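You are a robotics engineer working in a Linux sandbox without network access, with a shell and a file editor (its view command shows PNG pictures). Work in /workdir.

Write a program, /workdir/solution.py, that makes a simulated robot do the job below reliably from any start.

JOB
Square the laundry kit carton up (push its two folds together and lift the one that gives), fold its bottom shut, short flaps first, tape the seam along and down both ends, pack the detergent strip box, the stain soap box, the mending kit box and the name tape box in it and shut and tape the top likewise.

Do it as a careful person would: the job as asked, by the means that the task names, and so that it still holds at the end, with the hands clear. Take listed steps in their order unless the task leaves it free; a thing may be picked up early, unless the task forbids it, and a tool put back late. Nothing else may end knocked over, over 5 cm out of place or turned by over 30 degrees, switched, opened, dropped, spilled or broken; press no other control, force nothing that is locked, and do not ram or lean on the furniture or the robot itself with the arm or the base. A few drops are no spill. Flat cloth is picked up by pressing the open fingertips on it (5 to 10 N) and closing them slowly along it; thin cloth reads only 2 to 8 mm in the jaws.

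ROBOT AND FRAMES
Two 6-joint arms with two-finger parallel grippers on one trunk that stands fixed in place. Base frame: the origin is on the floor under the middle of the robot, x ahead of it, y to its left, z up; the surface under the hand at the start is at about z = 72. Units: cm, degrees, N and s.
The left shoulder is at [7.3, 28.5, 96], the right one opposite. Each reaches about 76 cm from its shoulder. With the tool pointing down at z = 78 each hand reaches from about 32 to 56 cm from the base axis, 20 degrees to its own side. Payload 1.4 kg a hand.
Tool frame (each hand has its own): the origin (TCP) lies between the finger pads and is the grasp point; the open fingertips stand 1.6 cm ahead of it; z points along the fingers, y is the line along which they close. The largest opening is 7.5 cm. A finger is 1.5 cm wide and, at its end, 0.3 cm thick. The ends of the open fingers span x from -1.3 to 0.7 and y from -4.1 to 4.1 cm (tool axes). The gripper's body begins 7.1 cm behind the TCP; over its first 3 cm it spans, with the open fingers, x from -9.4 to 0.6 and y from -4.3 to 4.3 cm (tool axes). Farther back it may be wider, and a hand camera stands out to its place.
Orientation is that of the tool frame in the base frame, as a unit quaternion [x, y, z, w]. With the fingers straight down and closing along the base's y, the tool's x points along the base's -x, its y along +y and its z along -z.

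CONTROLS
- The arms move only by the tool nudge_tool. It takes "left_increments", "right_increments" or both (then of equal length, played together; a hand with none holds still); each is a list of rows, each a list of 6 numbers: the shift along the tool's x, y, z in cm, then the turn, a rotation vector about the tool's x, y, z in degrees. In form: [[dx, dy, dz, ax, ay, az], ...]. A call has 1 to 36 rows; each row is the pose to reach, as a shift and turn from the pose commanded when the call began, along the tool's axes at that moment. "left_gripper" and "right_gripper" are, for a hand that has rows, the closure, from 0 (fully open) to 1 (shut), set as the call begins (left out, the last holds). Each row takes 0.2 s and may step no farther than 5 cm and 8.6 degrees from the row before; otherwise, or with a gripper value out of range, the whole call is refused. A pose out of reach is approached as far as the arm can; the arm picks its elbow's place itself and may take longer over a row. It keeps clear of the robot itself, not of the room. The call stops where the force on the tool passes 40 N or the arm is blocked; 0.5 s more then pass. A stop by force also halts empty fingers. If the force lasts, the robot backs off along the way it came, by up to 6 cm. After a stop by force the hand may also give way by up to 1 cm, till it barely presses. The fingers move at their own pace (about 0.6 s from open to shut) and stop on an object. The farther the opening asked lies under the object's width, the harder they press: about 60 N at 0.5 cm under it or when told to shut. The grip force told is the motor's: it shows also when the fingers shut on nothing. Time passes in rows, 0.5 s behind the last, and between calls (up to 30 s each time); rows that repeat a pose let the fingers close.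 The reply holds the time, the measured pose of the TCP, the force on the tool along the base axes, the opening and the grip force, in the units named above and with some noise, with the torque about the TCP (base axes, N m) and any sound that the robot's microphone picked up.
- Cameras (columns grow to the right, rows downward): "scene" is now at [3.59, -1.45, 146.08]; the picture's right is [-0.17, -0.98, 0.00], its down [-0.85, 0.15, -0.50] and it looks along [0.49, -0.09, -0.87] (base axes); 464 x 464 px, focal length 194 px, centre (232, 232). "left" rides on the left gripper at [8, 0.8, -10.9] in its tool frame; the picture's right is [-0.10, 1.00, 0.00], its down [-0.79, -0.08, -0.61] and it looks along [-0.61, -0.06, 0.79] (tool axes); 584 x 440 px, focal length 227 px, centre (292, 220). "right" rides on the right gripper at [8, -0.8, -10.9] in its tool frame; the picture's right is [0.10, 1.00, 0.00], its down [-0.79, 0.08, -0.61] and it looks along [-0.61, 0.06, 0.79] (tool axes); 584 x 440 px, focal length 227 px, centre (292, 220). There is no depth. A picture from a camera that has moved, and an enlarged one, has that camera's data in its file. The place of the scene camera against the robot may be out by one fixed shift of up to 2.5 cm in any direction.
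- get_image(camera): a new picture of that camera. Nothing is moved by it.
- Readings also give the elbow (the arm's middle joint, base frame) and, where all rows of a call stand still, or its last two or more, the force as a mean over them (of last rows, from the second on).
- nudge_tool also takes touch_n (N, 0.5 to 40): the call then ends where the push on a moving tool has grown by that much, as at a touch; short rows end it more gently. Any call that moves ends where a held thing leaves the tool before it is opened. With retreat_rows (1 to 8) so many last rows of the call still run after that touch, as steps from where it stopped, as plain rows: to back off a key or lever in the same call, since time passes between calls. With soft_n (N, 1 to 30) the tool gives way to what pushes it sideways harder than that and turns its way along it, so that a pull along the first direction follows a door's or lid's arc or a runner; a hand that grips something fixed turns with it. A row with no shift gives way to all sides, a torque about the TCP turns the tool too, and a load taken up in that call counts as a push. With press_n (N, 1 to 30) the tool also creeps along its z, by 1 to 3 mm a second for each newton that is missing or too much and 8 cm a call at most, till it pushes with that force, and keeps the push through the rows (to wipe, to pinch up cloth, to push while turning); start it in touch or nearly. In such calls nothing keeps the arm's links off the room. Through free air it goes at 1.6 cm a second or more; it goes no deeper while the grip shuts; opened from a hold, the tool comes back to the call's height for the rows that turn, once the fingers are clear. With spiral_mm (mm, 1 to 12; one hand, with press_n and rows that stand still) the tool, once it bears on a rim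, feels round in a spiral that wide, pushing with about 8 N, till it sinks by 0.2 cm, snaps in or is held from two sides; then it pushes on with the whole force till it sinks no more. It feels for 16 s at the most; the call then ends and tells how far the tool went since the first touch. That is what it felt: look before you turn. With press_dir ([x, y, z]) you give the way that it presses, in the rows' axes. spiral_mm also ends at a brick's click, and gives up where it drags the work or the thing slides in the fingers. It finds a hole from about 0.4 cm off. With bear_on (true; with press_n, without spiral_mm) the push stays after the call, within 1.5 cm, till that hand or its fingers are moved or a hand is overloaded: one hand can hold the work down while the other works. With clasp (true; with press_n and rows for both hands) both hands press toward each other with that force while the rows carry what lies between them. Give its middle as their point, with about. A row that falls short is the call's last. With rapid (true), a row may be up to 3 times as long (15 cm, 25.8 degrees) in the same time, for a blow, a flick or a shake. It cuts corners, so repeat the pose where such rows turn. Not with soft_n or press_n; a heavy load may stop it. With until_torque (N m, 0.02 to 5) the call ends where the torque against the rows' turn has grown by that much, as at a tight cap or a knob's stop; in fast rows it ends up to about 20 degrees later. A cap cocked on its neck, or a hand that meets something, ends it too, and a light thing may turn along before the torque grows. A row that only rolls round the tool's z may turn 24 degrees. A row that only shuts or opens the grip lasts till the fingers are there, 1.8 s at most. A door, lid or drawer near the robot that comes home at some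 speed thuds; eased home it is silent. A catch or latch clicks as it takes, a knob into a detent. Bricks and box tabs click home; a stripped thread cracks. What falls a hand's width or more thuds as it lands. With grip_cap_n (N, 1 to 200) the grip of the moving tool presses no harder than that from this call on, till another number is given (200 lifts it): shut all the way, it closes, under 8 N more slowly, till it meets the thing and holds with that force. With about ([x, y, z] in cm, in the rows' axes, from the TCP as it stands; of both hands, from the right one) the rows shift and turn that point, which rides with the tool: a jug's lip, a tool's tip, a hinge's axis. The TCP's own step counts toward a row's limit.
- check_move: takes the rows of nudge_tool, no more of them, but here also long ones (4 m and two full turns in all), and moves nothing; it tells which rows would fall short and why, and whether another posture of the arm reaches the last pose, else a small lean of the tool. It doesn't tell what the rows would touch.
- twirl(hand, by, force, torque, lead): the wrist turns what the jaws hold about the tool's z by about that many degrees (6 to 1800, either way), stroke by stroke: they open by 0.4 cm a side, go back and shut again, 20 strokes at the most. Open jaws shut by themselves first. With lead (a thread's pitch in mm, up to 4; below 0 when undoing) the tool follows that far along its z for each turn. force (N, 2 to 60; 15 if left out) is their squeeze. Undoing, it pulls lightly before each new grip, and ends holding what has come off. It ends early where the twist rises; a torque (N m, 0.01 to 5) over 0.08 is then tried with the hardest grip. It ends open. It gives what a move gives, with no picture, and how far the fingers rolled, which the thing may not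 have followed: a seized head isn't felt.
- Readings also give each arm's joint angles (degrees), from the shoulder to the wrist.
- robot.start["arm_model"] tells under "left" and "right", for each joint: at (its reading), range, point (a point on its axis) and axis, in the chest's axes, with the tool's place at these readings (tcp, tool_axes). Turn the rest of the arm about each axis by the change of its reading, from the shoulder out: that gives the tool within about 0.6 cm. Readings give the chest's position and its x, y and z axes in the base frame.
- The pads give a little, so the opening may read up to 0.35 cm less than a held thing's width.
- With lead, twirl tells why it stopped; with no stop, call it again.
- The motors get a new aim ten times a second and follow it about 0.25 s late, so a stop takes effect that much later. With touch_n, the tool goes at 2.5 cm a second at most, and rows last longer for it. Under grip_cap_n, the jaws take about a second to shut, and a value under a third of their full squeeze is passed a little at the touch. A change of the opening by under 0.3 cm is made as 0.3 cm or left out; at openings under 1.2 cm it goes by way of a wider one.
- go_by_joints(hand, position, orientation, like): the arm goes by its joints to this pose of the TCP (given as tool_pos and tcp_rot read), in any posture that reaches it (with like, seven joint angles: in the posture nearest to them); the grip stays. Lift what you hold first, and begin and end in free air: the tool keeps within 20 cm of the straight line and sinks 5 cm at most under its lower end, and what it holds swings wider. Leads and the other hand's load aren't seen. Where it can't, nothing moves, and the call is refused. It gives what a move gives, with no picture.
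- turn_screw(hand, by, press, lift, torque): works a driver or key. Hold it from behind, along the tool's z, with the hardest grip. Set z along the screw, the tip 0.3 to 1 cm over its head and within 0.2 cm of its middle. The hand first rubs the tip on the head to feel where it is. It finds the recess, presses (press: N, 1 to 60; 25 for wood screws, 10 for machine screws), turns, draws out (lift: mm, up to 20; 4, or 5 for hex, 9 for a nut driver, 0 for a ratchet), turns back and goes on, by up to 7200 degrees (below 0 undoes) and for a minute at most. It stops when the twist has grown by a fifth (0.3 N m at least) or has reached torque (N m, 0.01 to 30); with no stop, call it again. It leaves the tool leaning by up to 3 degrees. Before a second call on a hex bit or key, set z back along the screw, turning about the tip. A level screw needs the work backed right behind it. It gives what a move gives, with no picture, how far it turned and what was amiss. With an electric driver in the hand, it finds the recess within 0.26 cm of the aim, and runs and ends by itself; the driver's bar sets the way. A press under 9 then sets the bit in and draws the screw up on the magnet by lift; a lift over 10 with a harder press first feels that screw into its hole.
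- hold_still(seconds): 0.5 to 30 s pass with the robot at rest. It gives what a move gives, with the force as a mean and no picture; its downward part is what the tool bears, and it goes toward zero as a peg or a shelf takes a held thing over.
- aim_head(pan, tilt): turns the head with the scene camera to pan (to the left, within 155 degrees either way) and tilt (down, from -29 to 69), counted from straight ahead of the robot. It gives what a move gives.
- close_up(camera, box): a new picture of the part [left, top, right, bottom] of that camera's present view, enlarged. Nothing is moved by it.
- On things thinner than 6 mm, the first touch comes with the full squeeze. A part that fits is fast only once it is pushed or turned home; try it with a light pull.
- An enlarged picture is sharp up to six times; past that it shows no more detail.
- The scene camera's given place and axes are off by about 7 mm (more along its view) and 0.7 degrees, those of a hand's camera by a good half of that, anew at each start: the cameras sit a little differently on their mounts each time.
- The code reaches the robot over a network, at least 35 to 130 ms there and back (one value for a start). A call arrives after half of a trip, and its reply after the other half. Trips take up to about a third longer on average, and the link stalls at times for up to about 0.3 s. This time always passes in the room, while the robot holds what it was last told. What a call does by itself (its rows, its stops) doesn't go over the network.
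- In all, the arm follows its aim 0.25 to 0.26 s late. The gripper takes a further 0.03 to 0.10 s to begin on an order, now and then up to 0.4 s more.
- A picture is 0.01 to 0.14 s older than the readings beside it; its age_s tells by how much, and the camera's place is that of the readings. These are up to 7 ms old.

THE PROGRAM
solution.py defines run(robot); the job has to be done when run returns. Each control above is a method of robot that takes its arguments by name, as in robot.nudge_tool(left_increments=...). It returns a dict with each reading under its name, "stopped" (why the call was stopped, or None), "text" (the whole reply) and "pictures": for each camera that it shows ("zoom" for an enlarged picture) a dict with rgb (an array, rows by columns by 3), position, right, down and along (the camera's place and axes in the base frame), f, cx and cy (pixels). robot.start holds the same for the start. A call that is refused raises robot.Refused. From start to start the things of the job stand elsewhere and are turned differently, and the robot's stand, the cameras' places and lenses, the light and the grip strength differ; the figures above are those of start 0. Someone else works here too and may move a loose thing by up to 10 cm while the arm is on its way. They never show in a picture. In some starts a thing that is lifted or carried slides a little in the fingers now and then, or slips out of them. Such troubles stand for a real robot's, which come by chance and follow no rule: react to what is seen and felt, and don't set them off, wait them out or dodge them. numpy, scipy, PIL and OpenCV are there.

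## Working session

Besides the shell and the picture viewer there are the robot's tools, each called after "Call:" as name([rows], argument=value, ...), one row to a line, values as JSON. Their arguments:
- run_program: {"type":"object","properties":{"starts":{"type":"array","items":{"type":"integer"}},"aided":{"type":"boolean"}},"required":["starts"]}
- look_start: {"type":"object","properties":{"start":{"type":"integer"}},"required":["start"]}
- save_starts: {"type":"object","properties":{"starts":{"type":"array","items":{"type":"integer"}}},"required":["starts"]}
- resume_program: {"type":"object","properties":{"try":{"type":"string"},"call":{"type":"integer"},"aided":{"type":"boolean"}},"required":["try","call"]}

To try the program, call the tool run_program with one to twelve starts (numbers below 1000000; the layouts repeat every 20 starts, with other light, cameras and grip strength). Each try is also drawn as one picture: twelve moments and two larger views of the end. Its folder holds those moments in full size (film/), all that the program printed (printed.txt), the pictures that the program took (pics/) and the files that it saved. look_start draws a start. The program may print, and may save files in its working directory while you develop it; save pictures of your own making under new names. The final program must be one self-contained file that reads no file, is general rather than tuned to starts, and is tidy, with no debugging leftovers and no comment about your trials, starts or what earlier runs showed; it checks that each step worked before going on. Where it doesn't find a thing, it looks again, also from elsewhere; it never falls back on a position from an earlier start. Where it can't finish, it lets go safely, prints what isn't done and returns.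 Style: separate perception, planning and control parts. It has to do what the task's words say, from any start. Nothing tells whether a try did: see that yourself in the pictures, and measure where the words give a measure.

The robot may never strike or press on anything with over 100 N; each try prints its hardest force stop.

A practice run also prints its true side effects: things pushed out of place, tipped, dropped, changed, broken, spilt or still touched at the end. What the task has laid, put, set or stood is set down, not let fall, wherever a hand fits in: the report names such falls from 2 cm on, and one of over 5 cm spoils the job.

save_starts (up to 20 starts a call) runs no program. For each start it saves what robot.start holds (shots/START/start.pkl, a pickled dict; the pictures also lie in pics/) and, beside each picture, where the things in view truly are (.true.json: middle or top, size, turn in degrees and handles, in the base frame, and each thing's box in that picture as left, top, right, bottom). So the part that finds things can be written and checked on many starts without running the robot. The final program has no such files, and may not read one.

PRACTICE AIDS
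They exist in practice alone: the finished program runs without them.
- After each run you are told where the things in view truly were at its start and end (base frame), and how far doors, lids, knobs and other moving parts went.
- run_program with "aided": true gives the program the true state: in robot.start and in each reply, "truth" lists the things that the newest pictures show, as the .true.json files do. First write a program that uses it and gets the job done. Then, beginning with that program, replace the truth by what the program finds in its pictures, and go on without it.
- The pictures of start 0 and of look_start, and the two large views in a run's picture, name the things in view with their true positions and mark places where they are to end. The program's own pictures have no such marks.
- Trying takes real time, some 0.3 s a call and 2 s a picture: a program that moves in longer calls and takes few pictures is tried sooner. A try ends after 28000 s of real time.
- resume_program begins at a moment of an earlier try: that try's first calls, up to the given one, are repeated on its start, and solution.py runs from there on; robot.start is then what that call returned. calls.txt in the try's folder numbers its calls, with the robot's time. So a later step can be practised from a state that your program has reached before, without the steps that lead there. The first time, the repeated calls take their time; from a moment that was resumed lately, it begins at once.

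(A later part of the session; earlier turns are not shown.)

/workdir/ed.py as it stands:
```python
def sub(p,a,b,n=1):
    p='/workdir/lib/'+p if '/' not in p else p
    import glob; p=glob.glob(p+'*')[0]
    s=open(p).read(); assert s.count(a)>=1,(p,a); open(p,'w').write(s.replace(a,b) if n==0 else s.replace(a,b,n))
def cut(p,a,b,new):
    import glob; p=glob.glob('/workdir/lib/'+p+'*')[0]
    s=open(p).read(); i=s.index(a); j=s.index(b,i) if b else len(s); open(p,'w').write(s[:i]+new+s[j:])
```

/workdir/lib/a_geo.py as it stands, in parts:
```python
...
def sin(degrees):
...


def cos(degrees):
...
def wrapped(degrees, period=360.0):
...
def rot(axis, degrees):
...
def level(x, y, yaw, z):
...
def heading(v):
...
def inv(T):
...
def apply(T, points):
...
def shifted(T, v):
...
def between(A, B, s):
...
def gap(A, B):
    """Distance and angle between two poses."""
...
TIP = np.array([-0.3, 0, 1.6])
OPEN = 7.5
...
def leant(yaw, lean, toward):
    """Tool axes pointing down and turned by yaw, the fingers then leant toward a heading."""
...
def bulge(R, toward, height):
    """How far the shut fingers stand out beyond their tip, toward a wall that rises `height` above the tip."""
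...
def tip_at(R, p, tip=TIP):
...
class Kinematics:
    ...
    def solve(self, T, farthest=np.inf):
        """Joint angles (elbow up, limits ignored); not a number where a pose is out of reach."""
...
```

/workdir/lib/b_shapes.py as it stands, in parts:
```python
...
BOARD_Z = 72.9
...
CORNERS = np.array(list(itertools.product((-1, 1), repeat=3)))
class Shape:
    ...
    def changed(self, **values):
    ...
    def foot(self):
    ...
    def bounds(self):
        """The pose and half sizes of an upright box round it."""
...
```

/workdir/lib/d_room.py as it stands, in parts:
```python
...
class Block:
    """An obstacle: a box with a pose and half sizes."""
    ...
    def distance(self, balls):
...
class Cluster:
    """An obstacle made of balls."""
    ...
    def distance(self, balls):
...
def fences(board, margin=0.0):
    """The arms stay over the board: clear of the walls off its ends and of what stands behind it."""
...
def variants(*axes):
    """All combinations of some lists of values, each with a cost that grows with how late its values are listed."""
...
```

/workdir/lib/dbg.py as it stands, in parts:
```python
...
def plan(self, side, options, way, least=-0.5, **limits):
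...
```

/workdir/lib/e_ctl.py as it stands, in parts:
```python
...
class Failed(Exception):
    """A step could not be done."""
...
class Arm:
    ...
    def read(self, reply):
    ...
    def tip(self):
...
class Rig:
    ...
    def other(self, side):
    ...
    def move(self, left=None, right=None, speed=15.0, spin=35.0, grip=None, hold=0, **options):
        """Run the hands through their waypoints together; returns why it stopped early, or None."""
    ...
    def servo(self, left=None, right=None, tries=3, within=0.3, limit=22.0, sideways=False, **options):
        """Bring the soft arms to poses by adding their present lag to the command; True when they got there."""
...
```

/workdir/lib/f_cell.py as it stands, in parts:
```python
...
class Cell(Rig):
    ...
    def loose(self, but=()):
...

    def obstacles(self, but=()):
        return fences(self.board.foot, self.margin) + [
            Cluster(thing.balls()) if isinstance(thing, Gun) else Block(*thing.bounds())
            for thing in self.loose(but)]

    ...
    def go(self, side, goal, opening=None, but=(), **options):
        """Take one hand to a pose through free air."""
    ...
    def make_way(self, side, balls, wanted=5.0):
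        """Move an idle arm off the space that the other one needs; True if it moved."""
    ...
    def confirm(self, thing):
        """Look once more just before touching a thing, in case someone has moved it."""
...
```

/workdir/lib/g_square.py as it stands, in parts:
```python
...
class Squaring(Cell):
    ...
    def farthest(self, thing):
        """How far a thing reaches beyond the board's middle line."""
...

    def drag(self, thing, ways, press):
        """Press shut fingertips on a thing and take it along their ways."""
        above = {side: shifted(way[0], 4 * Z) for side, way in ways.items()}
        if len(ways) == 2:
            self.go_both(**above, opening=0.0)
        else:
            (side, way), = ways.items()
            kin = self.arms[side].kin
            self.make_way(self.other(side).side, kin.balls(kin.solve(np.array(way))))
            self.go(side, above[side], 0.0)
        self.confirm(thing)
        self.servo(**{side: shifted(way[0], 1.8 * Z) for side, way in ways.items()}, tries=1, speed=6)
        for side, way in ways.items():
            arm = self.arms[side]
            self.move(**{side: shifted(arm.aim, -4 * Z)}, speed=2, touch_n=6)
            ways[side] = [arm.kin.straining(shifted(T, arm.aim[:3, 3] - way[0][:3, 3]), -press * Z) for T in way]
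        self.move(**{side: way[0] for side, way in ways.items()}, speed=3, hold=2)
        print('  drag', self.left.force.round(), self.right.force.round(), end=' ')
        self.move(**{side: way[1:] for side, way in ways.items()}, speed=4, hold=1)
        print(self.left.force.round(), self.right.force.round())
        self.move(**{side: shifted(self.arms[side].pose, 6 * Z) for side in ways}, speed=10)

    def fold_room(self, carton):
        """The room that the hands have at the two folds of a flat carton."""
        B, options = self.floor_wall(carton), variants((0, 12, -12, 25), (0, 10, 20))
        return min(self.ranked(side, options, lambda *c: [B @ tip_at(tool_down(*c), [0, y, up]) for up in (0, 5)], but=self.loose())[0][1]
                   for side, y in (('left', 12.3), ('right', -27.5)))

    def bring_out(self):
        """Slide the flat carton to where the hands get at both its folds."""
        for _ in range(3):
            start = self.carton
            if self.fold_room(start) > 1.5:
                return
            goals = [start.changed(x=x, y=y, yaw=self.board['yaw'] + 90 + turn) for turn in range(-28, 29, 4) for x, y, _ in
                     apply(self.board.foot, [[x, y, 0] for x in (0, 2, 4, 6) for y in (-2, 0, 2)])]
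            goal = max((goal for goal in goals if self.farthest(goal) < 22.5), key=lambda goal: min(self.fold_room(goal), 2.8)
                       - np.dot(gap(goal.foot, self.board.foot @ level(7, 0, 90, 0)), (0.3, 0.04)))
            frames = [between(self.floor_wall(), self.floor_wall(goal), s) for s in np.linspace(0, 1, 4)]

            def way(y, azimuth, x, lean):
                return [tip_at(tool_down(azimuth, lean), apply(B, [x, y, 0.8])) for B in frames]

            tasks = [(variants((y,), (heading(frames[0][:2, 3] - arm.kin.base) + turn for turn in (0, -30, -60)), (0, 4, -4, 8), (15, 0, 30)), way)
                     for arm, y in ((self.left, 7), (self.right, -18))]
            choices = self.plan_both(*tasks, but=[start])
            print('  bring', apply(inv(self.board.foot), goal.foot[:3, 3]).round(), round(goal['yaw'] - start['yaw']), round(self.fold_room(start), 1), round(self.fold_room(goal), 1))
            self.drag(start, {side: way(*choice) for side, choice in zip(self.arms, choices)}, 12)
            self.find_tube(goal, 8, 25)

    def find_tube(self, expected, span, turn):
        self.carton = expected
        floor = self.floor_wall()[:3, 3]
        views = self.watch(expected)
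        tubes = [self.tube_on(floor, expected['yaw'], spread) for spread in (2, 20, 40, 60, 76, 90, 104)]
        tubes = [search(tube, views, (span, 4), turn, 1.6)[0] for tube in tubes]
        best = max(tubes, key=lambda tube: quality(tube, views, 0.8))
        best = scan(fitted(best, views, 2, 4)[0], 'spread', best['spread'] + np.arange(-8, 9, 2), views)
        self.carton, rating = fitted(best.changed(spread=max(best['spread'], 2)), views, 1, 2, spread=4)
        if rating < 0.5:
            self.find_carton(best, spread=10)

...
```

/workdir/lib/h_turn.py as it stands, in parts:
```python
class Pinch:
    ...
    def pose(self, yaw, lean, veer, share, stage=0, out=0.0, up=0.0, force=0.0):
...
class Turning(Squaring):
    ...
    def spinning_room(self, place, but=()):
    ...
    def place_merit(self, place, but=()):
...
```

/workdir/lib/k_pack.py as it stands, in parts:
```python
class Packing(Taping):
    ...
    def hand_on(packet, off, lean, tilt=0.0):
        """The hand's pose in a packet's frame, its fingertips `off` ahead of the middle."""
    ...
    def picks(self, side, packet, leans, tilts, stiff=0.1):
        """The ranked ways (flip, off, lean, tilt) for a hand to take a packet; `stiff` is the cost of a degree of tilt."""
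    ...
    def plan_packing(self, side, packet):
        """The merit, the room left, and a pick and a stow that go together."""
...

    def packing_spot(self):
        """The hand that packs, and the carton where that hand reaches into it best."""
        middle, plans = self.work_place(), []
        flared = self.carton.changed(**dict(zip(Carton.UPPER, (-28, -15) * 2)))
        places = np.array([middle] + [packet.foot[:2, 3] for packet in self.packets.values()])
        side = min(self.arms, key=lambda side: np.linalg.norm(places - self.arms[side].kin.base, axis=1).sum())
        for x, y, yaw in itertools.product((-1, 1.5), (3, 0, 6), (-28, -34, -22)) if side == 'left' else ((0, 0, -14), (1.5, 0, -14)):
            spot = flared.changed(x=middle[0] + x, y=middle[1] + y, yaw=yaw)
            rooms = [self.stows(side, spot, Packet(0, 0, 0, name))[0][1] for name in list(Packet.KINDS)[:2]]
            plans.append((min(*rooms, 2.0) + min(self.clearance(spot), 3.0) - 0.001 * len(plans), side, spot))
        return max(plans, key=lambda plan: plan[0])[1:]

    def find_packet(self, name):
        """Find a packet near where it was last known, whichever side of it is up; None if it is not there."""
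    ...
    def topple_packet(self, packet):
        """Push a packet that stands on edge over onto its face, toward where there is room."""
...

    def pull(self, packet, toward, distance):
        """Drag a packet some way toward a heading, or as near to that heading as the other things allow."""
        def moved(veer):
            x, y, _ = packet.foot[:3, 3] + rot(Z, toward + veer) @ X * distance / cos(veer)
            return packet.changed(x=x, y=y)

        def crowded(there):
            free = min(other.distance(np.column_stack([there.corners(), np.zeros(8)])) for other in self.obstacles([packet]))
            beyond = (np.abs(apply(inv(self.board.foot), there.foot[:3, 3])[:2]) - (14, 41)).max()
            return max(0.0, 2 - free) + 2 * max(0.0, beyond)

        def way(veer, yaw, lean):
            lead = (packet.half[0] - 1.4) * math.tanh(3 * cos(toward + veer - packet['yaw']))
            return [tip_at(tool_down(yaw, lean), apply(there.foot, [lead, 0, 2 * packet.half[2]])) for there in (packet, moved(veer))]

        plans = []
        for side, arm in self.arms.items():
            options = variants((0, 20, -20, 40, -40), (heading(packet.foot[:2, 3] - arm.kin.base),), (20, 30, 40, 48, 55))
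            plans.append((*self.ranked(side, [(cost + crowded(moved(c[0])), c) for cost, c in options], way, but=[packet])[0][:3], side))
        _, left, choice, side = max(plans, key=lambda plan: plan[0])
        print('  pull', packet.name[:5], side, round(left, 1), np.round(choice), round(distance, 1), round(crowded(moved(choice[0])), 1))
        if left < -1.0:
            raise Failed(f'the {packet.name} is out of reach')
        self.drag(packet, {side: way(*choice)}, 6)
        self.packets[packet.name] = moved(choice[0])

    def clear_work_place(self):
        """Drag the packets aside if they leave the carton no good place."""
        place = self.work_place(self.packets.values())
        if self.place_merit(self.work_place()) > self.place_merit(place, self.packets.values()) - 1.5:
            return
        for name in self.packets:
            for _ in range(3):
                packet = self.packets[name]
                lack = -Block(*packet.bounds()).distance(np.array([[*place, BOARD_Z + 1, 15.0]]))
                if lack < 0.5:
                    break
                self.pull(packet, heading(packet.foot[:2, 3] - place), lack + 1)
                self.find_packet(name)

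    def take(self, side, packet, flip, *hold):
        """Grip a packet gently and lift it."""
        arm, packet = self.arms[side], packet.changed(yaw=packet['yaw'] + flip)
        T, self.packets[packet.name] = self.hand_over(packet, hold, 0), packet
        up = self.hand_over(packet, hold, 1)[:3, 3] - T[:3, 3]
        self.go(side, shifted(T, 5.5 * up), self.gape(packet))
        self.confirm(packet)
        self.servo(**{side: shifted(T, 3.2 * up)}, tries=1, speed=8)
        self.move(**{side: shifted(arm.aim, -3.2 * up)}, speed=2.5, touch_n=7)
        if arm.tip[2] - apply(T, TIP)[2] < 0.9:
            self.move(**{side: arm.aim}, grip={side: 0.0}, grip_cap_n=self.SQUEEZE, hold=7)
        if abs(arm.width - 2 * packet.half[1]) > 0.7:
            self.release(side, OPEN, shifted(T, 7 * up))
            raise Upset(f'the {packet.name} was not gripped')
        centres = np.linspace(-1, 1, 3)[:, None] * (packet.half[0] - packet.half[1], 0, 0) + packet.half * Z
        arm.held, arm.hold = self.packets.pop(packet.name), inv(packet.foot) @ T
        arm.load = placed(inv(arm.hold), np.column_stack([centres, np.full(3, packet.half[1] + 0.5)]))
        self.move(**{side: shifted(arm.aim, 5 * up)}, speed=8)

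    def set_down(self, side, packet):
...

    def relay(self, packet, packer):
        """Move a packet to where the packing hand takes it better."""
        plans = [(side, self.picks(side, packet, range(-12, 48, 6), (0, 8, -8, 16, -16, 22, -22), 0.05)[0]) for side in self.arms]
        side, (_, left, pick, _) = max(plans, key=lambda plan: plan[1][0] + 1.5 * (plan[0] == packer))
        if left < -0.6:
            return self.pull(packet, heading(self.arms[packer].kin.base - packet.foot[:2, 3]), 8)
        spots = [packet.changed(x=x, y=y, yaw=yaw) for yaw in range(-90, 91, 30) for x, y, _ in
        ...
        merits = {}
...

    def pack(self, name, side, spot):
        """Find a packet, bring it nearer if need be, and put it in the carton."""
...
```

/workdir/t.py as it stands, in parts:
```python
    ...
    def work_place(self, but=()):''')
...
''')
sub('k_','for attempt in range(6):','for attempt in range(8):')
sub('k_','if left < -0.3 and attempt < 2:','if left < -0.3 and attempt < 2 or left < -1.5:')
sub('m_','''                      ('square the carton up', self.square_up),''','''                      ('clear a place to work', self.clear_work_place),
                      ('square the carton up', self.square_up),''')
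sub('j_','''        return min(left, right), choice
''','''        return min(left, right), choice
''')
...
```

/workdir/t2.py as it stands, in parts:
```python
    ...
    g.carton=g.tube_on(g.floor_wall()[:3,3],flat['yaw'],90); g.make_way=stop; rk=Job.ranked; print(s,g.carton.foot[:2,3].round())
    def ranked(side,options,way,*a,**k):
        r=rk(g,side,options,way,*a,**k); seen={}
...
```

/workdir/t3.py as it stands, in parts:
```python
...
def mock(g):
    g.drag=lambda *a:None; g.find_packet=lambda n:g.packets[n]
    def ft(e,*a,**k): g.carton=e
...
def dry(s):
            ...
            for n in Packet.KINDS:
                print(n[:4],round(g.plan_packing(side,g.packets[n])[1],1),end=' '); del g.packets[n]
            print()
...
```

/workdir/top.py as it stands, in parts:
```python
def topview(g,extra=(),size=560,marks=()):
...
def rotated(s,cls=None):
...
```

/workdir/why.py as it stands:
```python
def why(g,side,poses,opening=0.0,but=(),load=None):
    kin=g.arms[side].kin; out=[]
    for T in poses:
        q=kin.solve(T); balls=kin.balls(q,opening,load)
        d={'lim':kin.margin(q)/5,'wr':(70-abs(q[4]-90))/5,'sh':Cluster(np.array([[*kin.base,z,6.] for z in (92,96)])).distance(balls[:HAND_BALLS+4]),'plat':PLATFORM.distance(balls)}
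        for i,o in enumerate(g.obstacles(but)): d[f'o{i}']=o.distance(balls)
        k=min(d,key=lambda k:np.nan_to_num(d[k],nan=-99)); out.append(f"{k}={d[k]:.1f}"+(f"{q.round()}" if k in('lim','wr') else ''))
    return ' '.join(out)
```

Call:
run_program(starts=[20,29,30], aided=true)

```text
start 20: the program ran to its end; ended at 233 s after 160 calls; force stops 3, the hardest at 47 N; side effects: none; picture: runs/129_start20/film.png
truly, at the start (base frame, cm): laundry kit carton middle [34.5, -21.4, 73.1], turned -137.0 degrees; detergent strip box middle [51.0, -18.0, 74.3], turned -47.0 degrees; laundry kit carton inside top [31.5, -18.1, 80.7], turned -137.0 degrees; stain soap box middle [59.0, -6.1, 74.4], turned 102.0 degrees; mending kit box middle [43.9, -6.5, 74.0], turned 53.0 degrees; name tape box middle [51.1, 6.4, 74.1], turned 61.0 degrees; laundry kit carton left bottom flap middle [31.3, -12.8, 73.7], turned to 0.0 degrees (shut 90.0, open 0.0); laundry kit carton front bottom flap middle [28.4, -14.9, 73.1], turned to 0.0 degrees (shut 90.0, open 0.0); laundry kit carton back wall middle [23.6, -31.6, 74.0], turned to 178.0 degrees (shut 90.0, open 0.0); black work board middle [29.0, -27.9, 72.4], turned -137.0 degrees; laundry kit carton back top flap middle [29.7, -38.1, 74.0], turned to 0.0 degrees (shut 90.0, open 0.0); laundry kit carton back bottom flap middle [17.5, -25.2, 74.0], turned to 0.0 degrees (shut 90.0, open 0.0); laundry kit carton left wall middle [37.1, -19.0, 73.7], turned to 2.0 degrees (shut 90.0, open 0.0); laundry kit carton front top flap middle [40.6, -27.8, 73.1], turned to 0.0 degrees (shut 90.0, open 0.0); laundry kit carton left top flap middle [42.9, -25.1, 73.7], turned to 0.0 degrees (shut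 90.0, open 0.0); carton leaflet middle [55.5, -48.4, 85.3], turned -142.0 degrees
truly, at the end (base frame, cm): laundry kit carton middle [34.7, -21.4, 73.1], turned -137.0 degrees; detergent strip box middle [51.7, -17.9, 74.3], turned -45.0 degrees; laundry kit carton inside top [31.7, -18.1, 80.7], turned -137.0 degrees; stain soap box middle [59.0, -6.1, 74.4], turned 102.0 degrees; mending kit box middle [46.3, -5.2, 74.0], turned 53.0 degrees; name tape box middle [51.1, 6.4, 74.1], turned 61.0 degrees; laundry kit carton back top flap middle [29.7, -38.1, 74.0], turned to 0.4 degrees (shut 90.0, open 0.0); laundry kit carton back wall middle [23.7, -31.6, 74.0], turned to 178.0 degrees (shut 90.0, open 0.0); black work board middle [29.0, -27.9, 72.4], turned -137.0 degrees; laundry kit carton back bottom flap middle [17.6, -25.0, 74.0], turned to 0.0 degrees (shut 90.0, open 0.0); laundry kit carton front top flap middle [40.7, -28.0, 73.1], turned to 0.1 degrees (shut 90.0, open 0.0); laundry kit carton left top flap middle [43.0, -25.3, 73.7], turned to 0.0 degrees (shut 90.0, open 0.0); laundry kit carton left wall middle [37.3, -19.0, 73.7], turned to 2.0 degrees (shut 90.0, open 0.0); laundry kit carton left bottom flap middle [31.5, -12.8, 73.7], turned to 0.0 degrees (shut 90.0, open 0.0); laundry kit carton front bottom flap middle [28.7, -14.9, 73.1], turned to 0.0 degrees (shut 90.0, open 0.0); red tape gun middle [5.2, -50.7, 75.8], turned -47.0 degrees
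truly, parts that move: laundry kit carton left bottom flap turns from 90 (shut) to 0 (open) degrees: 0 at the start, 0 to 0 on the way, 0 at the end; laundry kit carton front bottom flap turns from 90 (shut) to 0 (open) degrees: 0 at the start, 0 to 0 on the way, 0 at the end; laundry kit carton back wall turns from 90 (shut) to 0 (open) degrees: 178 at the start, 178 to 178 on the way, 178 at the end; laundry kit carton back top flap turns from 90 (shut) to 0 (open) degrees: 0 at the start, 0 to 0.5 on the way, 0.4 at the end; laundry kit carton back bottom flap turns from 90 (shut) to 0 (open) degrees: 0 at the start, 0 to 0 on the way, 0 at the end; laundry kit carton left wall turns from 90 (shut) to 0 (open) degrees: 2 at the start, 2 to 2 on the way, 2 at the end; laundry kit carton front top flap turns from 90 (shut) to 0 (open) degrees: 0 at the start, 0 to 0.1 on the way, 0.1 at the end; laundry kit carton left top flap turns from 90 (shut) to 0 (open) degrees: 0 at the start, 0 to 0 on the way, 0 at the end
#159 230s square | 28,-27/40 2,0,0,0,0 
Stopped: the right arm has no room for its next move. Not done: square the carton up; stand it on its top flaps; fold the bottom shut; tape the bottom

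start 29: the program ran to its end; ended at 207 s after 121 calls; force stops 0; side effects: none; picture: runs/129_start29/film.png
truly, at the start (base frame, cm): detergent strip box middle [61.3, -19.2, 74.3], turned -7.0 degrees; laundry kit carton inside top [32.6, -18.3, 80.7], turned -135.0 degrees; stain soap box middle [55.6, 2.4, 74.4], turned -75.0 degrees; mending kit box middle [40.7, -3.8, 74.0], turned 131.0 degrees; name tape box middle [45.0, 4.0, 74.1], turned -138.0 degrees; laundry kit carton back wall middle [25.2, -32.1, 74.0], turned to 178.0 degrees (shut 90.0, open 0.0); black work board middle [30.5, -28.2, 72.4], turned -135.0 degrees; laundry kit carton left bottom flap middle [32.3, -13.0, 73.7], turned to 0.0 degrees (shut 90.0, open 0.0); laundry kit carton back bottom flap middle [18.9, -25.8, 74.0], turned to 0.0 degrees (shut 90.0, open 0.0); laundry kit carton back top flap middle [31.5, -38.3, 74.0], turned to 0.0 degrees (shut 90.0, open 0.0); laundry kit carton left wall middle [38.3, -19.0, 73.7], turned to 2.0 degrees (shut 90.0, open 0.0); laundry kit carton front bottom flap middle [29.5, -15.2, 73.1], turned to 0.0 degrees (shut 90.0, open 0.0); laundry kit carton front top flap middle [42.1, -27.7, 73.1], turned to 0.0 degrees (shut 90.0, open 0.0); laundry kit carton left top flap middle [44.3, -25.0, 73.7], turned to 0.0 degrees (shut 90.0, open 0.0); carton leaflet middle [50.9, -55.4, 85.3], turned -144.0 degrees; red tape gun middle [7.5, -51.8, 75.8], turned -45.0 degrees
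truly, at the end (base frame, cm): laundry kit carton middle [35.1, -21.5, 73.1], turned -129.0 degrees; detergent strip box middle [61.3, -19.2, 74.3], turned -7.0 degrees; laundry kit carton inside top [31.7, -18.7, 80.7], turned -129.0 degrees; stain soap box middle [55.6, 2.4, 74.4], turned -75.0 degrees; mending kit box middle [43.3, -2.3, 74.0], turned 135.0 degrees; name tape box middle [46.0, 5.0, 74.1], turned -136.0 degrees; laundry kit carton back top flap middle [32.6, -38.7, 74.0], turned to 0.5 degrees (shut 90.0, open 0.0); laundry kit carton back wall middle [25.7, -33.1, 74.0], turned to 178.0 degrees (shut 90.0, open 0.0); red tape gun middle [7.5, -51.8, 75.8], turned -45.0 degrees; laundry kit carton left bottom flap middle [30.7, -13.4, 73.7], turned to 0.0 degrees (shut 90.0, open 0.0); laundry kit carton back bottom flap middle [18.8, -27.5, 74.0], turned to 0.0 degrees (shut 90.0, open 0.0); laundry kit carton front bottom flap middle [28.2, -15.9, 73.1], turned to 0.0 degrees (shut 90.0, open 0.0); black work board middle [30.5, -28.2, 72.4], turned -135.0 degrees; laundry kit carton left wall middle [37.3, -18.7, 73.7], turned to 2.0 degrees (shut 90.0, open 0.0); carton leaflet middle [50.9, -55.4, 85.3], turned -144.0 degrees; laundry kit carton front top flap middle [42.0, -27.0, 73.1], turned to 0.0 degrees (shut 90.0, open 0.0)
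truly, parts that move: laundry kit carton back wall turns from 90 (shut) to 0 (open) degrees: 178 at the start, 178 to 178 on the way, 178 at the end; laundry kit carton left bottom flap turns from 90 (shut) to 0 (open) degrees: 0 at the start, 0 to 0 on the way, 0 at the end; laundry kit carton back bottom flap turns from 90 (shut) to 0 (open) degrees: 0 at the start, 0 to 0 on the way, 0 at the end; laundry kit carton back top flap turns from 90 (shut) to 0 (open) degrees: 0 at the start, 0 to 0.5 on the way, 0.5 at the end; laundry kit carton left wall turns from 90 (shut) to 0 (open) degrees: 2 at the start, 2 to 2 on the way, 2 at the end; laundry kit carton front bottom flap turns from 90 (shut) to 0 (open) degrees: 0 at the start, 0 to 0 on the way, 0 at the end; laundry kit carton front top flap turns from 90 (shut) to 0 (open) degrees: 0 at the start, 0 to 0 on the way, 0 at the end; laundry kit carton left top flap turns from 90 (shut) to 0 (open) degrees: 0 at the start, 0 to 0 on the way, 0 at the end
#120 204s square | 31,-27/51 3,0,0,0,0 
Stopped: the right arm has no room for its next move. Not done: square the carton up; stand it on its top flaps; fold the bottom shut; tape the bottom

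start 30: the program ran to its end; ended at 173 s after 83 calls; force stops 0; side effects: none; picture: runs/129_start30/film.png
truly, at the start (base frame, cm): detergent strip box middle [59.0, -16.4, 74.3], turned 22.0 degrees; laundry kit carton inside top [32.9, -17.1, 80.7], turned -134.0 degrees; stain soap box middle [67.4, -7.0, 74.4], turned 148.0 degrees; mending kit box middle [48.9, -1.2, 74.0], turned -131.0 degrees; name tape box middle [44.9, 5.5, 74.1], turned -137.0 degrees; laundry kit carton back top flap middle [32.1, -37.1, 74.0], turned to 0.0 degrees (shut 90.0, open 0.0); laundry kit carton front top flap middle [42.5, -26.3, 73.1], turned to 0.0 degrees (shut 90.0, open 0.0); laundry kit carton left top flap middle [44.7, -23.5, 73.7], turned to 0.0 degrees (shut 90.0, open 0.0); black work board middle [30.9, -27.0, 72.4], turned -134.0 degrees; laundry kit carton back wall middle [25.7, -30.9, 74.0], turned to 178.0 degrees (shut 90.0, open 0.0); laundry kit carton left wall middle [38.5, -17.6, 73.7], turned to 2.0 degrees (shut 90.0, open 0.0); laundry kit carton left bottom flap middle [32.4, -11.7, 73.7], turned to 0.0 degrees (shut 90.0, open 0.0); laundry kit carton front bottom flap middle [29.7, -14.0, 73.1], turned to 0.0 degrees (shut 90.0, open 0.0); laundry kit carton back bottom flap middle [19.3, -24.8, 74.0], turned to 0.0 degrees (shut 90.0, open 0.0); carton leaflet middle [62.2, -46.7, 85.3], turned -133.0 degrees; red tape gun middle [8.2, -50.9, 75.8], turned -44.0 degrees
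truly, at the end (base frame, cm): laundry kit carton middle [35.2, -20.0, 73.1], turned -128.0 degrees; detergent strip box middle [59.0, -16.4, 74.3], turned 22.0 degrees; laundry kit carton inside top [31.7, -17.2, 80.7], turned -128.0 degrees; stain soap box middle [67.4, -7.0, 74.4], turned 148.0 degrees; mending kit box middle [48.9, -1.2, 74.0], turned -131.0 degrees; name tape box middle [44.9, 5.5, 74.1], turned -137.0 degrees; laundry kit carton back top flap middle [33.0, -37.3, 74.0], turned to 0.5 degrees (shut 90.0, open 0.0); laundry kit carton back wall middle [26.0, -31.8, 74.0], turned to 178.0 degrees (shut 90.0, open 0.0); red tape gun middle [8.2, -50.9, 75.8], turned -44.0 degrees; laundry kit carton left bottom flap middle [30.6, -12.0, 73.7], turned to 0.0 degrees (shut 90.0, open 0.0); laundry kit carton back bottom flap middle [19.0, -26.4, 74.0], turned to 0.0 degrees (shut 90.0, open 0.0); laundry kit carton front bottom flap middle [28.2, -14.5, 73.1], turned to 0.0 degrees (shut 90.0, open 0.0); black work board middle [30.9, -27.0, 72.4], turned -134.0 degrees; laundry kit carton left wall middle [37.3, -17.2, 73.7], turned to 2.0 degrees (shut 90.0, open 0.0); laundry kit carton front top flap middle [42.2, -25.4, 73.1], turned to 0.1 degrees (shut 90.0, open 0.0); laundry kit carton left top flap middle [44.0, -22.4, 73.7], turned to 0.0 degrees (shut 90.0, open 0.0)
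truly, parts that move: laundry kit carton back top flap turns from 90 (shut) to 0 (open) degrees: 0 at the start, 0 to 0.5 on the way, 0.5 at the end; laundry kit carton front top flap turns from 90 (shut) to 0 (open) degrees: 0 at the start, 0 to 0.1 on the way, 0.1 at the end; laundry kit carton left top flap turns from 90 (shut) to 0 (open) degrees: 0 at the start, 0 to 0 on the way, 0 at the end; laundry kit carton back wall turns from 90 (shut) to 0 (open) degrees: 178 at the start, 178 to 178 on the way, 178 at the end; laundry kit carton left wall turns from 90 (shut) to 0 (open) degrees: 2 at the start, 2 to 2 on the way, 2 at the end; laundry kit carton left bottom flap turns from 90 (shut) to 0 (open) degrees: 0 at the start, 0 to 0 on the way, 0 at the end; laundry kit carton front bottom flap turns from 90 (shut) to 0 (open) degrees: 0 at the start, 0 to 0 on the way, 0 at the end; laundry kit carton back bottom flap turns from 90 (shut) to 0 (open) degrees: 0 at the start, 0 to 0 on the way, 0 at the end
#82 170s square | 31,-26/51 3,0,0,0,0 
Stopped: the right arm has no room for its next move. Not done: square the carton up; stand it on its top flaps; fold the bottom shut; tape the bottom
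```

```bash
cd /workdir; for s in 20 29 30; do echo == $s; grep -v "edge\|pinch" runs/129_start$s/log.txt | cut -c1-150 | head -45; done
```

```text
== 20
#25 61s begin | 28,-27/41 2,0,0,0,0 
  pull deter right 3.1 [20. 14. 20.] 6.3 0.1
  drag [ 0. -1.  1.] [1. 1. 7.]
[ 0. -0.  0.] [-11.  -4.  17.]
  pull deter right 3.2 [20. 14. 20.] 5.7 0.0
  drag [-0.  1.  0.] [1. 0. 7.]
[ 0. -0.  0.] [-8. -3. 14.]
  pull deter right 3.8 [20. 14. 30.] 5.3 0.0
  drag [-0. -0.  0.] [-1. -0.  7.]
[-1. -0. -0.] [-14.  -4.  30.]
  pull mendi right 2.3 [-20.  31.  20.] 7.0 1.7
  drag [0. 0. 0.] [ 0. -1.  7.]
[ 0. -0.  0.] [-11.  -8.  17.]
  fit mendin 0.52 2 1
  fit mendin 0.36 2 0
  pull mendi right 2.0 [-20.  32.  20.] 5.1 2.0
  drag [0. 0. 0.] [-2. -1.  7.]
[ 0. -0.  0.] [-7. -3. 17.]
  pull mendi right 2.1 [-20.  31.  20.] 4.6 1.9
  drag [ 0.  1. -0.] [-1. -0.  8.]
[ 0.  1. -1.] [-8. -4. 16.]
  fit mendin 0.54 2 2
  fit mendin 0.51 2 1
  fit mendin 0.37 2 0
  fit mendin 0.53 4 1
  fit mendin 0.39 4 0
#104 160s clear_ | 28,-27/41 2,0,0,0,0 
  pair 0.0 ((7, -62.1338671545587, 0, 30), (-18, 15.934838690143824, 8, 30))
  bring [ 2. -0.  0.] 20 -99.0 3.0
  confirm carton 0.7 0.7 [0. 0.] 3
#114 L p=38.8,-17.4,73.7 c=37.5,-15.7,71.7 F=-0,1,16 R p=25.0,-40.0,74.0 c=25.0,-40.0,74.0 F=-3,0,15 Lw=2  STOP ow 6: the arm would meet the robot's b
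  drag [-0.  1. 16.] [-3.  0. 15.]
#115 L p=39.0,-17.8,74.7 c=39.0,-17.8,74.7 F=-2,2,5 R p=25.1,-39.9,73.6 c=25.1,-39.9,73.6 F=-4,-1,19 Lw=2  STOP in row 5 (right hand): the force on th
[-2.  2.  5.] [-4. -1. 19.]
  pair 0.1 ((7, -62.03509437037777, 0, 30), (-18, 16.01037499049654, 8, 30))
  bring [ 2. -0.  0.] 20 -99.0 3.0
  confirm carton 0.71 0.71 [0. 0.] 3
#132 L p=38.9,-17.2,73.7 c=37.5,-15.1,71.7 F=-0,0,16 R p=25.0,-39.9,74.1 c=25.0,-39.9,74.1 F=2,-1,5 Lw=2  STOP ow 6: the arm would meet the robot's bo
  drag [-0.  0. 16.] [ 2. -1.  5.]
#133 L p=39.1,-17.7,74.7 c=39.1,-17.7,74.7 F=-1,3,5 R p=25.2,-39.8,73.6 c=25.2,-39.8,73.6 F=-4,-3,18 Lw=2  STOP in row 5 (right hand): the force on th
[-1.  3.  5.] [-4. -3. 18.]
  pair 0.1 ((7, -62.00787796518882, 0, 30), (-18, 16.023291430772346, 8, 30))
  bring [ 2. -0.  0.] 21 -99.0 3.0
  confirm carton 0.73 0.73 [0. 0.] 3
#150 L p=39.1,-17.2,73.7 c=37.6,-15.2,71.7 F=-1,1,16 R p=25.2,-39.9,74.1 c=25.2,-39.9,74.1 F=1,-1,4 Lw=2  STOP ow 6: the arm would meet the robot's bo
== 29
  fit tape g 0.52 11 (0, 0, 1)
#24 56s begin | 31,-27/45 2,0,0,0,0 
  pull mendi right 3.6 [-40.  37.  20.] 6.3 2.2
  drag [-1. -0.  0.] [-0.  0.  8.]
[0. 1. 0.] [-11.  -5.  18.]
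  pull mendi right 2.9 [-40.  37.  20.] 3.2 2.2
  drag [ 0. -0. -0.] [0. 0. 6.]
[ 1. -0. -1.] [-6. -2. 13.]
  pull mendi right 2.9 [-40.  37.  20.] 3.3 2.2
  drag [ 1.  0. -1.] [0. 0. 6.]
[ 0.  1. -0.] [-7. -3. 16.]
#63 105s clear_ | 31,-27/45 2,0,0,0,0 
  bring [ 2. -0.  0.] 20 -99.0 3.9
  drag [-1.  0. 13.] [ 1. -2. 13.]
[ 5. -2.  9.] [-4.  3.  5.]
  bring [ 2. -0.  0.] 17 -2.9 3.9
  drag [-1.  2. 14.] [ 2. -0. 18.]
[ 4. -1. 11.] [-4.  2.  4.]
  bring [ 2. -0.  0.] 16 -2.9 3.9
  drag [-1.  2. 16.] [ 2. -1. 19.]
[ 4. -1. 11.] [-4.  2.  6.]
  plan raise_fold right -2.1 (-12, 15)
#120 204s square | 31,-27/51 3,0,0,0,0 
Stopped: the right arm has no room for its next move. Not done: square the carton up; stand it on its top flaps; fold the bottom shut; tape the bottom
== 30
#25 58s begin | 31,-26/45 2,0,0,0,0 
  bring [2. 0. 0.] 20 -3.4 3.5
  drag [-1.  0. 17.] [ 1. -1. 12.]
[ 4.  1. 11.] [-8.  2. 22.]
  bring [2. 0. 0.] 17 -2.9 3.5
  drag [-2.  2. 12.] [ 1. -1. 13.]
[ 5. -0. 11.] [-3.  2.  5.]
  bring [2. 0. 0.] 15 -2.9 3.5
  drag [-1.  2. 15.] [ 0. -1. 14.]
[ 3.  2. 11.] [-3.  3.  5.]
  plan raise_fold right -2.1 (-12, 15)
#82 170s square | 31,-26/51 3,0,0,0,0 
Stopped: the right arm has no room for its next move. Not done: square the carton up; stand it on its top flaps; fold the bottom shut; tape the bottom
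```

```bash
cd /workdir; python3 - <<'E'
from ed import *
cut('f_',"    def obstacles(","    def ranked(",'''    def bodies(self, but=()):
        return [Cluster(thing.balls()) if isinstance(thing, Gun) else Block(*thing.bounds()) for thing in self.loose(but)]

    def obstacles(self, but=()):
        return fences(self.board.foot, self.margin) + self.bodies(but)

''')
cut('g_',"    def drag(","    def fold_room(",'''    def shove(self, thing, cost, lengths):
        """Push a flat thing by an edge with a fingertip, in the way that lowers its `cost` most; returns it as it should then lie."""
        half, others = thing.bounds()[1], self.bodies([thing])
        top, gyration = 2 * half[2], half[:2] @ half[:2] / 3.5
        depth, outline = min(0.75 * top, 1.6), np.array(list(itertools.product(*np.linspace(-half[:2], half[:2], 9).T, (0.5,))))

        def moved(point, normal, length):
            lever = np.cross(point, normal)[2]
            advance = length / (1 + lever ** 2 / gyration)
            turn = math.degrees(advance * lever / gyration)
            x, y, _ = apply(thing.foot, rot(Z, turn / 2) @ normal * advance)
            return thing.changed(x=x, y=y, yaw=thing['yaw'] + turn)

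        def price(there):
            balls = np.column_stack([apply(there.foot, outline), np.zeros(len(outline))])
            return cost(there) + max(0.0, 1 - min(other.distance(balls) for other in others))

        def way(push, yaw, lean, toward):
            (point, normal, length), R = push, leant(yaw, lean, toward)
            behind = bulge(R, thing.foot[:3, :3] @ normal, depth)
            steps = (0, -1.5, top), (0, behind + 1.6, top + 1.2), (0, behind + 1.6, top - depth), *((s, behind, top - depth) for s in (0, 0.5, 1))
            return [tip_at(R, apply(moved(point, normal, s * length).foot, point - normal * out + up * Z)) for s, out, up in steps]

        pushes = [(np.cross(normal, Z) * half * share - normal * half, normal, length)
                  for normal in (X, -X, Y, -Y) for share in np.linspace(-0.84, 0.84, 13) for length in lengths]
        for push in sorted((push for push in pushes if price(moved(*push)) < price(thing) - 0.3), key=lambda push: price(moved(*push))):
            plans = []
            for side, arm in self.arms.items():
                azimuth = heading(apply(thing.foot, push[0])[:2] - arm.kin.base)
                options = variants([push], azimuth + np.array([0, 45, -45, 90, -90]), (10, 22, 34, 45, 55), (azimuth, azimuth - 45 * arm.way, 180))
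                plans.append((*self.ranked(side, options, way, but=[thing], touch=[Block(*thing.bounds())])[0][:3], side))
            _, left, choice, side = max(plans, key=lambda plan: plan[0])
            if left > 1.2:
                break
        else:
            raise Failed(f'the {thing.name} cannot be pushed within reach')
        print('  shove', thing.name[:5], side, round(left, 1), push[0].round(1), push[2], np.round(choice[1:]), round(price(thing), 1), round(price(moved(*push)), 1))
        self.stroke(side, thing, way(*choice))
        return moved(*push)

    def stroke(self, side, thing, way):
        """Feel for a flat thing's top, go down beside it and push it along."""
        arm = self.arms[side]
        self.make_way(self.other(side).side, arm.kin.balls(arm.kin.solve(np.array(way))))
        self.go(side, shifted(way[0], 4 * Z), 0.0)
        self.confirm(thing)
        self.servo(**{side: shifted(way[0], 1.8 * Z)}, tries=2, speed=6)
        self.move(**{side: shifted(arm.aim, -3.2 * Z)}, speed=2, touch_n=5)
        lag = arm.aim[:3, 3] - arm.pose[:3, 3] + np.clip(arm.tip[2] - apply(way[0], TIP)[2], -0.8, 0.8) * Z
        print('  stroke', lag.round(1), arm.force.round(), end=' ')
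        self.move(**{side: [shifted(way[0], lag + 1.2 * Z), shifted(way[1], lag)]}, speed=5)
        self.move(**{side: [shifted(T, lag) for T in way[2:]]}, speed=3.5, hold=2)
        print((arm.tip - apply(way[-1], TIP)).round(1), arm.force.round())
        self.move(**{side: [between(arm.aim, shifted(way[-2], lag), 0.2), shifted(arm.aim, 7 * Z)]}, speed=8)

''')
cut('g_',"    def bring_out(","    def find_tube(",'''    def bring_out(self):
        """Push the flat carton to where the hands get at both its folds."""
        if self.fold_room(self.carton) > 1.5:
            return
        goals = [self.carton.changed(x=x, y=y, yaw=self.board['yaw'] + 90 + turn) for turn in range(-28, 29, 4) for x, y, _ in
                 apply(self.board.foot, [[x, y, 0] for x in (0, 2, 4, 6) for y in (-2, 0, 2)])]
        goal = max((goal for goal in goals if self.farthest(goal) < 22.5), key=lambda goal: min(self.fold_room(goal), 2.8)
                   - np.dot(gap(goal.foot, self.board.foot @ level(7, 0, 90, 0)), (0.3, 0.04)))

        def cost(carton):
            return np.linalg.norm(apply(carton.foot - goal.foot, np.outer((18, -18), X))) + max(0.0, self.farthest(carton) - 22.5)

        for pushes in range(8):
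            self.find_tube(self.shove(self.carton, cost, (2.5, 4.5, 6.5)), 8, 25)
            print('  bring', apply(inv(self.board.foot), self.carton.foot[:3, 3]).round(1), round(self.carton['yaw'] - self.board['yaw'] - 90), round(self.fold_room(self.carton), 1))
            if self.fold_room(self.carton) > 1.5 - 0.2 * pushes or cost(self.carton) < 2.5:
                return

''')
cut('k_',"    def pull(","    def take(",'''    def clear_work_place(self):
        """Put the packets aside if they leave the carton no good place."""
        place = self.work_place(self.packets.values())
        if self.place_merit(self.work_place()) > self.place_merit(place, self.packets.values()) - 1.5:
            return
        spinning = np.array([[*place, BOARD_Z + 1, 14.5]])
        for name in list(self.packets):
            for _ in range(3):
                if Block(*self.packets[name].bounds()).distance(spinning) < 0 and self.find_packet(name):
                    self.relay(self.packets[name], self.packer(place), [Cluster(spinning - [0, 0, 0, 1.5])])

''')
cut('k_',"    def relay(","    def pack(",'''    def relay(self, packet, packer, avoid=()):
        """Move a packet to where the packing hand takes it better."""
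        if packet.up != 2:
            return self.topple_packet(packet)
        plans = [(side, self.picks(side, packet, range(-12, 48, 6), (0, 8, -8, 16, -16, 22, -22), 0.05)[0]) for side in self.arms]
        side, (_, left, pick, _) = max(plans, key=lambda plan: plan[1][0] + 1.5 * (plan[0] == packer and plan[1][1] > 0))
        print('  relay', packet.name[:5], side, round(left, 1), pick)
        if left < -0.6:
            def cost(there):
                return -max(self.picks(hand, there, (6, 18, 30, 42), (0, 12, -12))[0][1] for hand in self.arms)

            self.packets[packet.name] = self.shove(packet, lambda there: self.awkwardness(there, packer), (3, 6))
            return
        spots = [packet.changed(x=x, y=y, yaw=yaw) for yaw in range(-90, 91, 30) for x, y, _ in
                 apply(self.board.foot, [[x, y, 0] for x in range(-12, 13, 3) for y in range(-39, 40, 3)])]
        outline = CORNERS[1::2, None] * packet.half * np.array([[1, 1, 1], [0, 1, 1], [0.5, 0, 1]])
        balls = np.array([np.column_stack([apply(spot.foot, outline.reshape(-1, 3)), np.zeros(12)]) for spot in spots])
        free = np.min([thing.distance(balls) for thing in self.obstacles([packet]) + list(avoid)], 0)
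        spots = [(0.01 * math.dist(spot.foot[:2, 3], packet.foot[:2, 3]) + max(0.0, 3.5 - space), (spot,)) for spot, space in zip(spots, free) if space > 1.5]
        merits = {}
        for hand, T in ((side, self.hand_on(packet, *pick[1:])), (packer, self.hand_on(packet, -1.3, 24))):
            for merit, _, (spot,), _ in self.ranked(hand, spots, lambda spot: [spot.foot @ T, shifted(spot.foot @ T, 5 * Z)], OPEN, but=[packet]):
                merits[spot] = min(merits.get(spot, 99), merit)
        print('  spot', np.round(list(max(merits, key=merits.get).values.values())), round(max(merits.values()), 1))
        self.take(side, packet, *pick)
        self.set_down(side, max(merits, key=merits.get))

''')
sub('k_','''            def cost(there):
                return -max(self.picks(hand, there, (6, 18, 30, 42), (0, 12, -12))[0][1] for hand in self.arms)

            self.packets[packet.name] = self.shove(packet, lambda there: self.awkwardness(there, packer), (3, 6))
''','''            base = self.arms[packer].kin.base
            self.packets[packet.name] = self.shove(packet, lambda there: abs(math.dist(there.foot[:2, 3], base) - 42)
                                                   + 0.04 * abs(wrapped(there['yaw'] - heading(there.foot[:2, 3] - base), 180)), (3, 6))
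''')
sub('k_','''    def packing_spot(self):''','''    def packer(self, middle):
        """The hand that is nearer to the packets and to the carton's place."""
        places = np.array([middle] + [packet.foot[:2, 3] for packet in self.packets.values()])
        return min(self.arms, key=lambda side: np.linalg.norm(places - self.arms[side].kin.base, axis=1).sum())

    def packing_spot(self):''')
sub('k_','''        places = np.array([middle] + [packet.foot[:2, 3] for packet in self.packets.values()])
        side = min(self.arms, key=lambda side: np.linalg.norm(places - self.arms[side].kin.base, axis=1).sum())
        for x, y, yaw''','''        side = self.packer(middle)
        for x, y, yaw''')
E
python3 - <<'E'
s=open('/workdir/t3.py').read()
s=s.replace("g.drag=lambda *a:None;","g.stroke=g.take=lambda *a:None; g.set_down=lambda side,p:g.packets.__setitem__(p.name,p);")
s=s.replace("print(n[:4],round(g.plan_packing(side,g.packets[n])[1],1),end=' '); del g.packets[n]","""
                for attempt in range(6):
                    left=g.plan_packing(side,g.packets[n])[1]; print(n[:4],round(left,1),end=' ')
                    if left < -0.3 and attempt < 2 or left < -1.5: g.relay(g.packets[n],side)
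                    else: break
                del g.packets[n]""".lstrip())
open('/workdir/t3.py','w').write(s)
E
time python3 t3.py "(0,9,10)" 2>&1 | cut -c1-200
```

```text
== 0
  relay deter right 1.2 (180, 0, -12, 16)
  spot [ 55. -16. -60.] -1.3
  relay mendi right 4.0 (0, 1.3, 6, -8)
  spot [ 20. -53.   0.] -1.4
  shove carto right 1.2 [-7.8 12.8  0. ] 6.5 [ 86.  55. 180.] 11.4 2.9
  bring [3.5 1.6 0. ] 14 -0.2
  shove carto right 1.9 [ 15.6 -12.8   0. ] 2.5 [ 8. 22.  8.] 2.9 2.2
  bring [2.7 1.3 0. ] 20 2.7
  stand right 0.4 [ 3. 35. -1. 37.] [-80.  38. -21.] 0.9
  place [ 34. -15.] [-6.  12.5] 1.8
  tape [ 34. -15.] -58 3.4 rack [ 11. -49.   1.] -3.2 [-39:4.0]c[-90:3.8]c[-90:3.8]c
  fill right [ 36. -15.] -14 dete -1.6   relay deter right -1.4 (0, 0, 0, 0)
  shove deter right 1.5 [3.4 2.7 0. ] 3 [58. 34. 58.] 15.0 13.4
dete -1.5   relay deter right -1.9 (180, 0, 42, 8)
Traceback (most recent call last):
  File "/workdir/t3.py", line 39, in <module>
    cv2.imwrite('v/m.png',np.hstack([dry(s) for s in eval(sys.argv[1])]))
                                     ~~~^^^
  File "/workdir/t3.py", line 33, in dry
    if left < -0.3 and attempt < 2 or left < -1.5: g.relay(g.packets[n],side)
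                                                   ~~~~~~~^^^^^^^^^^^^^^^^^^^
  File "<string>", line 182, in relay
  File "<string>", line 72, in shove
Failed: the detergent strip box cannot be pushed within reach
real	0m10.718s
user	0m10.770s
sys	0m0.110s
```

View /workdir/v/m.png

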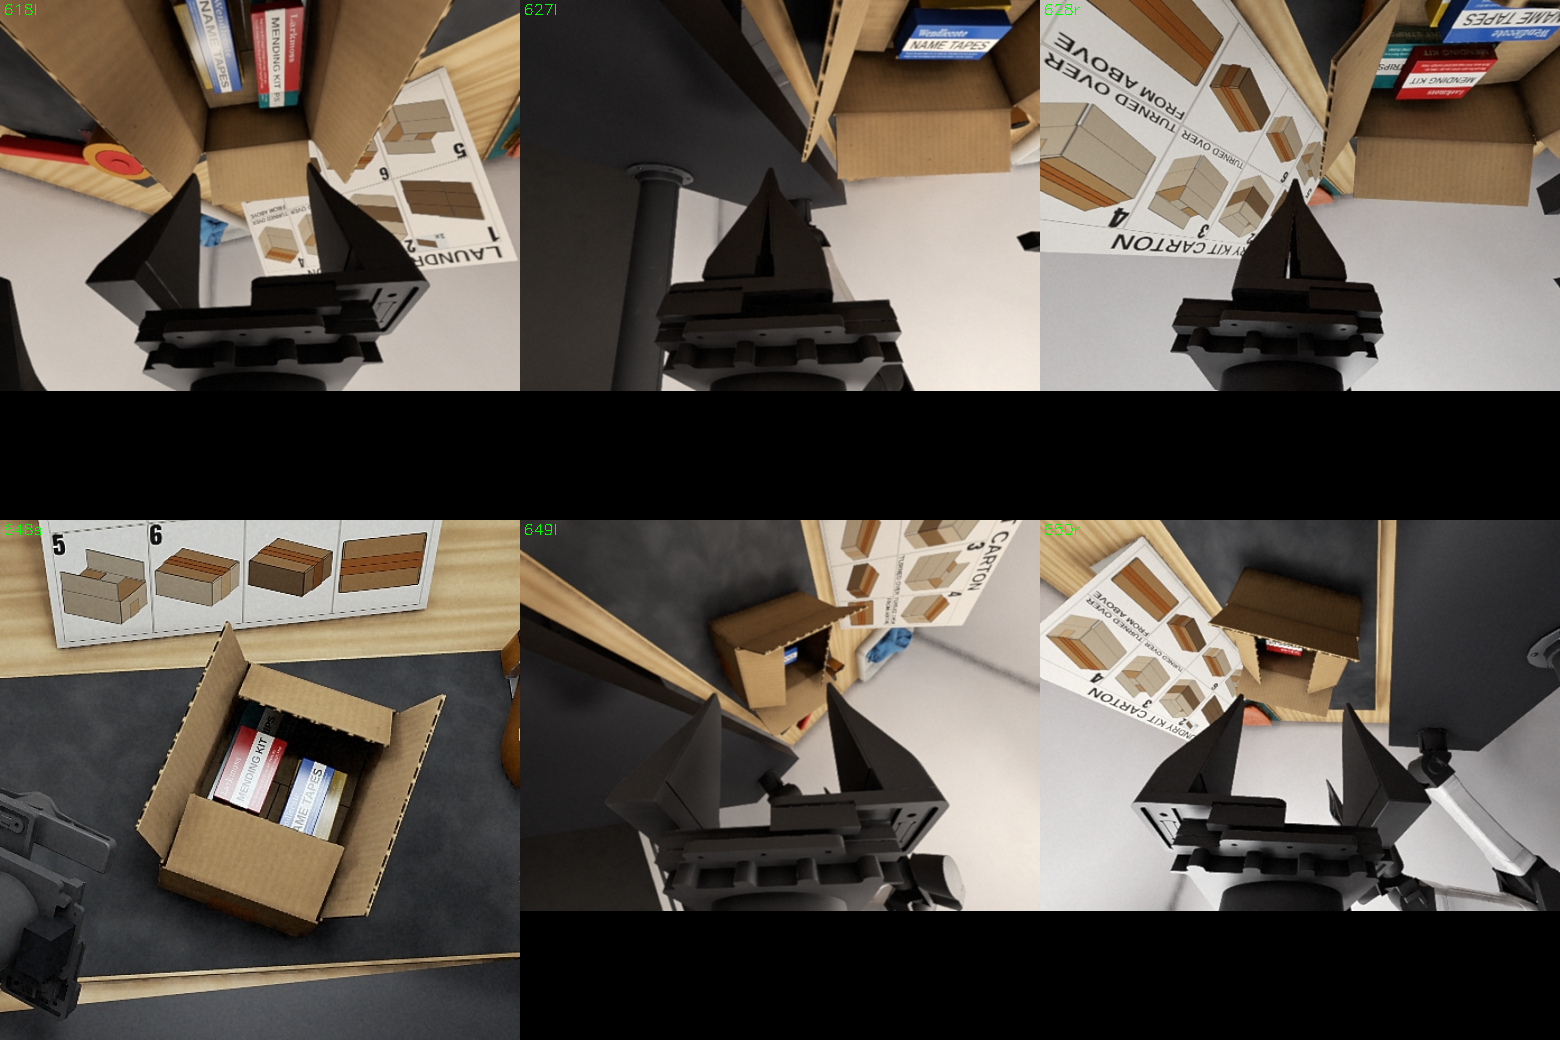

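```bash
cd /workdir; cat > t4.py <<'E'
exec(open('/workdir/t_flat.py').read().split("if __name__")[0]); exec(open('why.py').read())
ims=[]
for s in (0,9,10):
    g=rotated(s); p=g.work_place(g.packets.values()); q=g.work_place()
    print(s,p.round(),round(g.place_merit(p,g.packets.values()),1),'|',q.round(),round(g.place_merit(q),1),round(g.spinning_room(q),1))
    ims.append(topview(g,marks=[p+14.5*np.array([cos(a),sin(a)]) for a in range(0,360,20)],size=520))
cv2.imwrite('v/m.png',np.hstack(ims))
E
python3 t4.py
```

```text
0 [ 35. -16.] 1.2 | [ 34. -15.] -1.6 -0.6
9 [ 36. -16.] 0.8 | [ 35. -15.] -1.9 -0.6
10 [ 36. -15.] 1.6 | [ 35. -17.] 0.9 3.3
```

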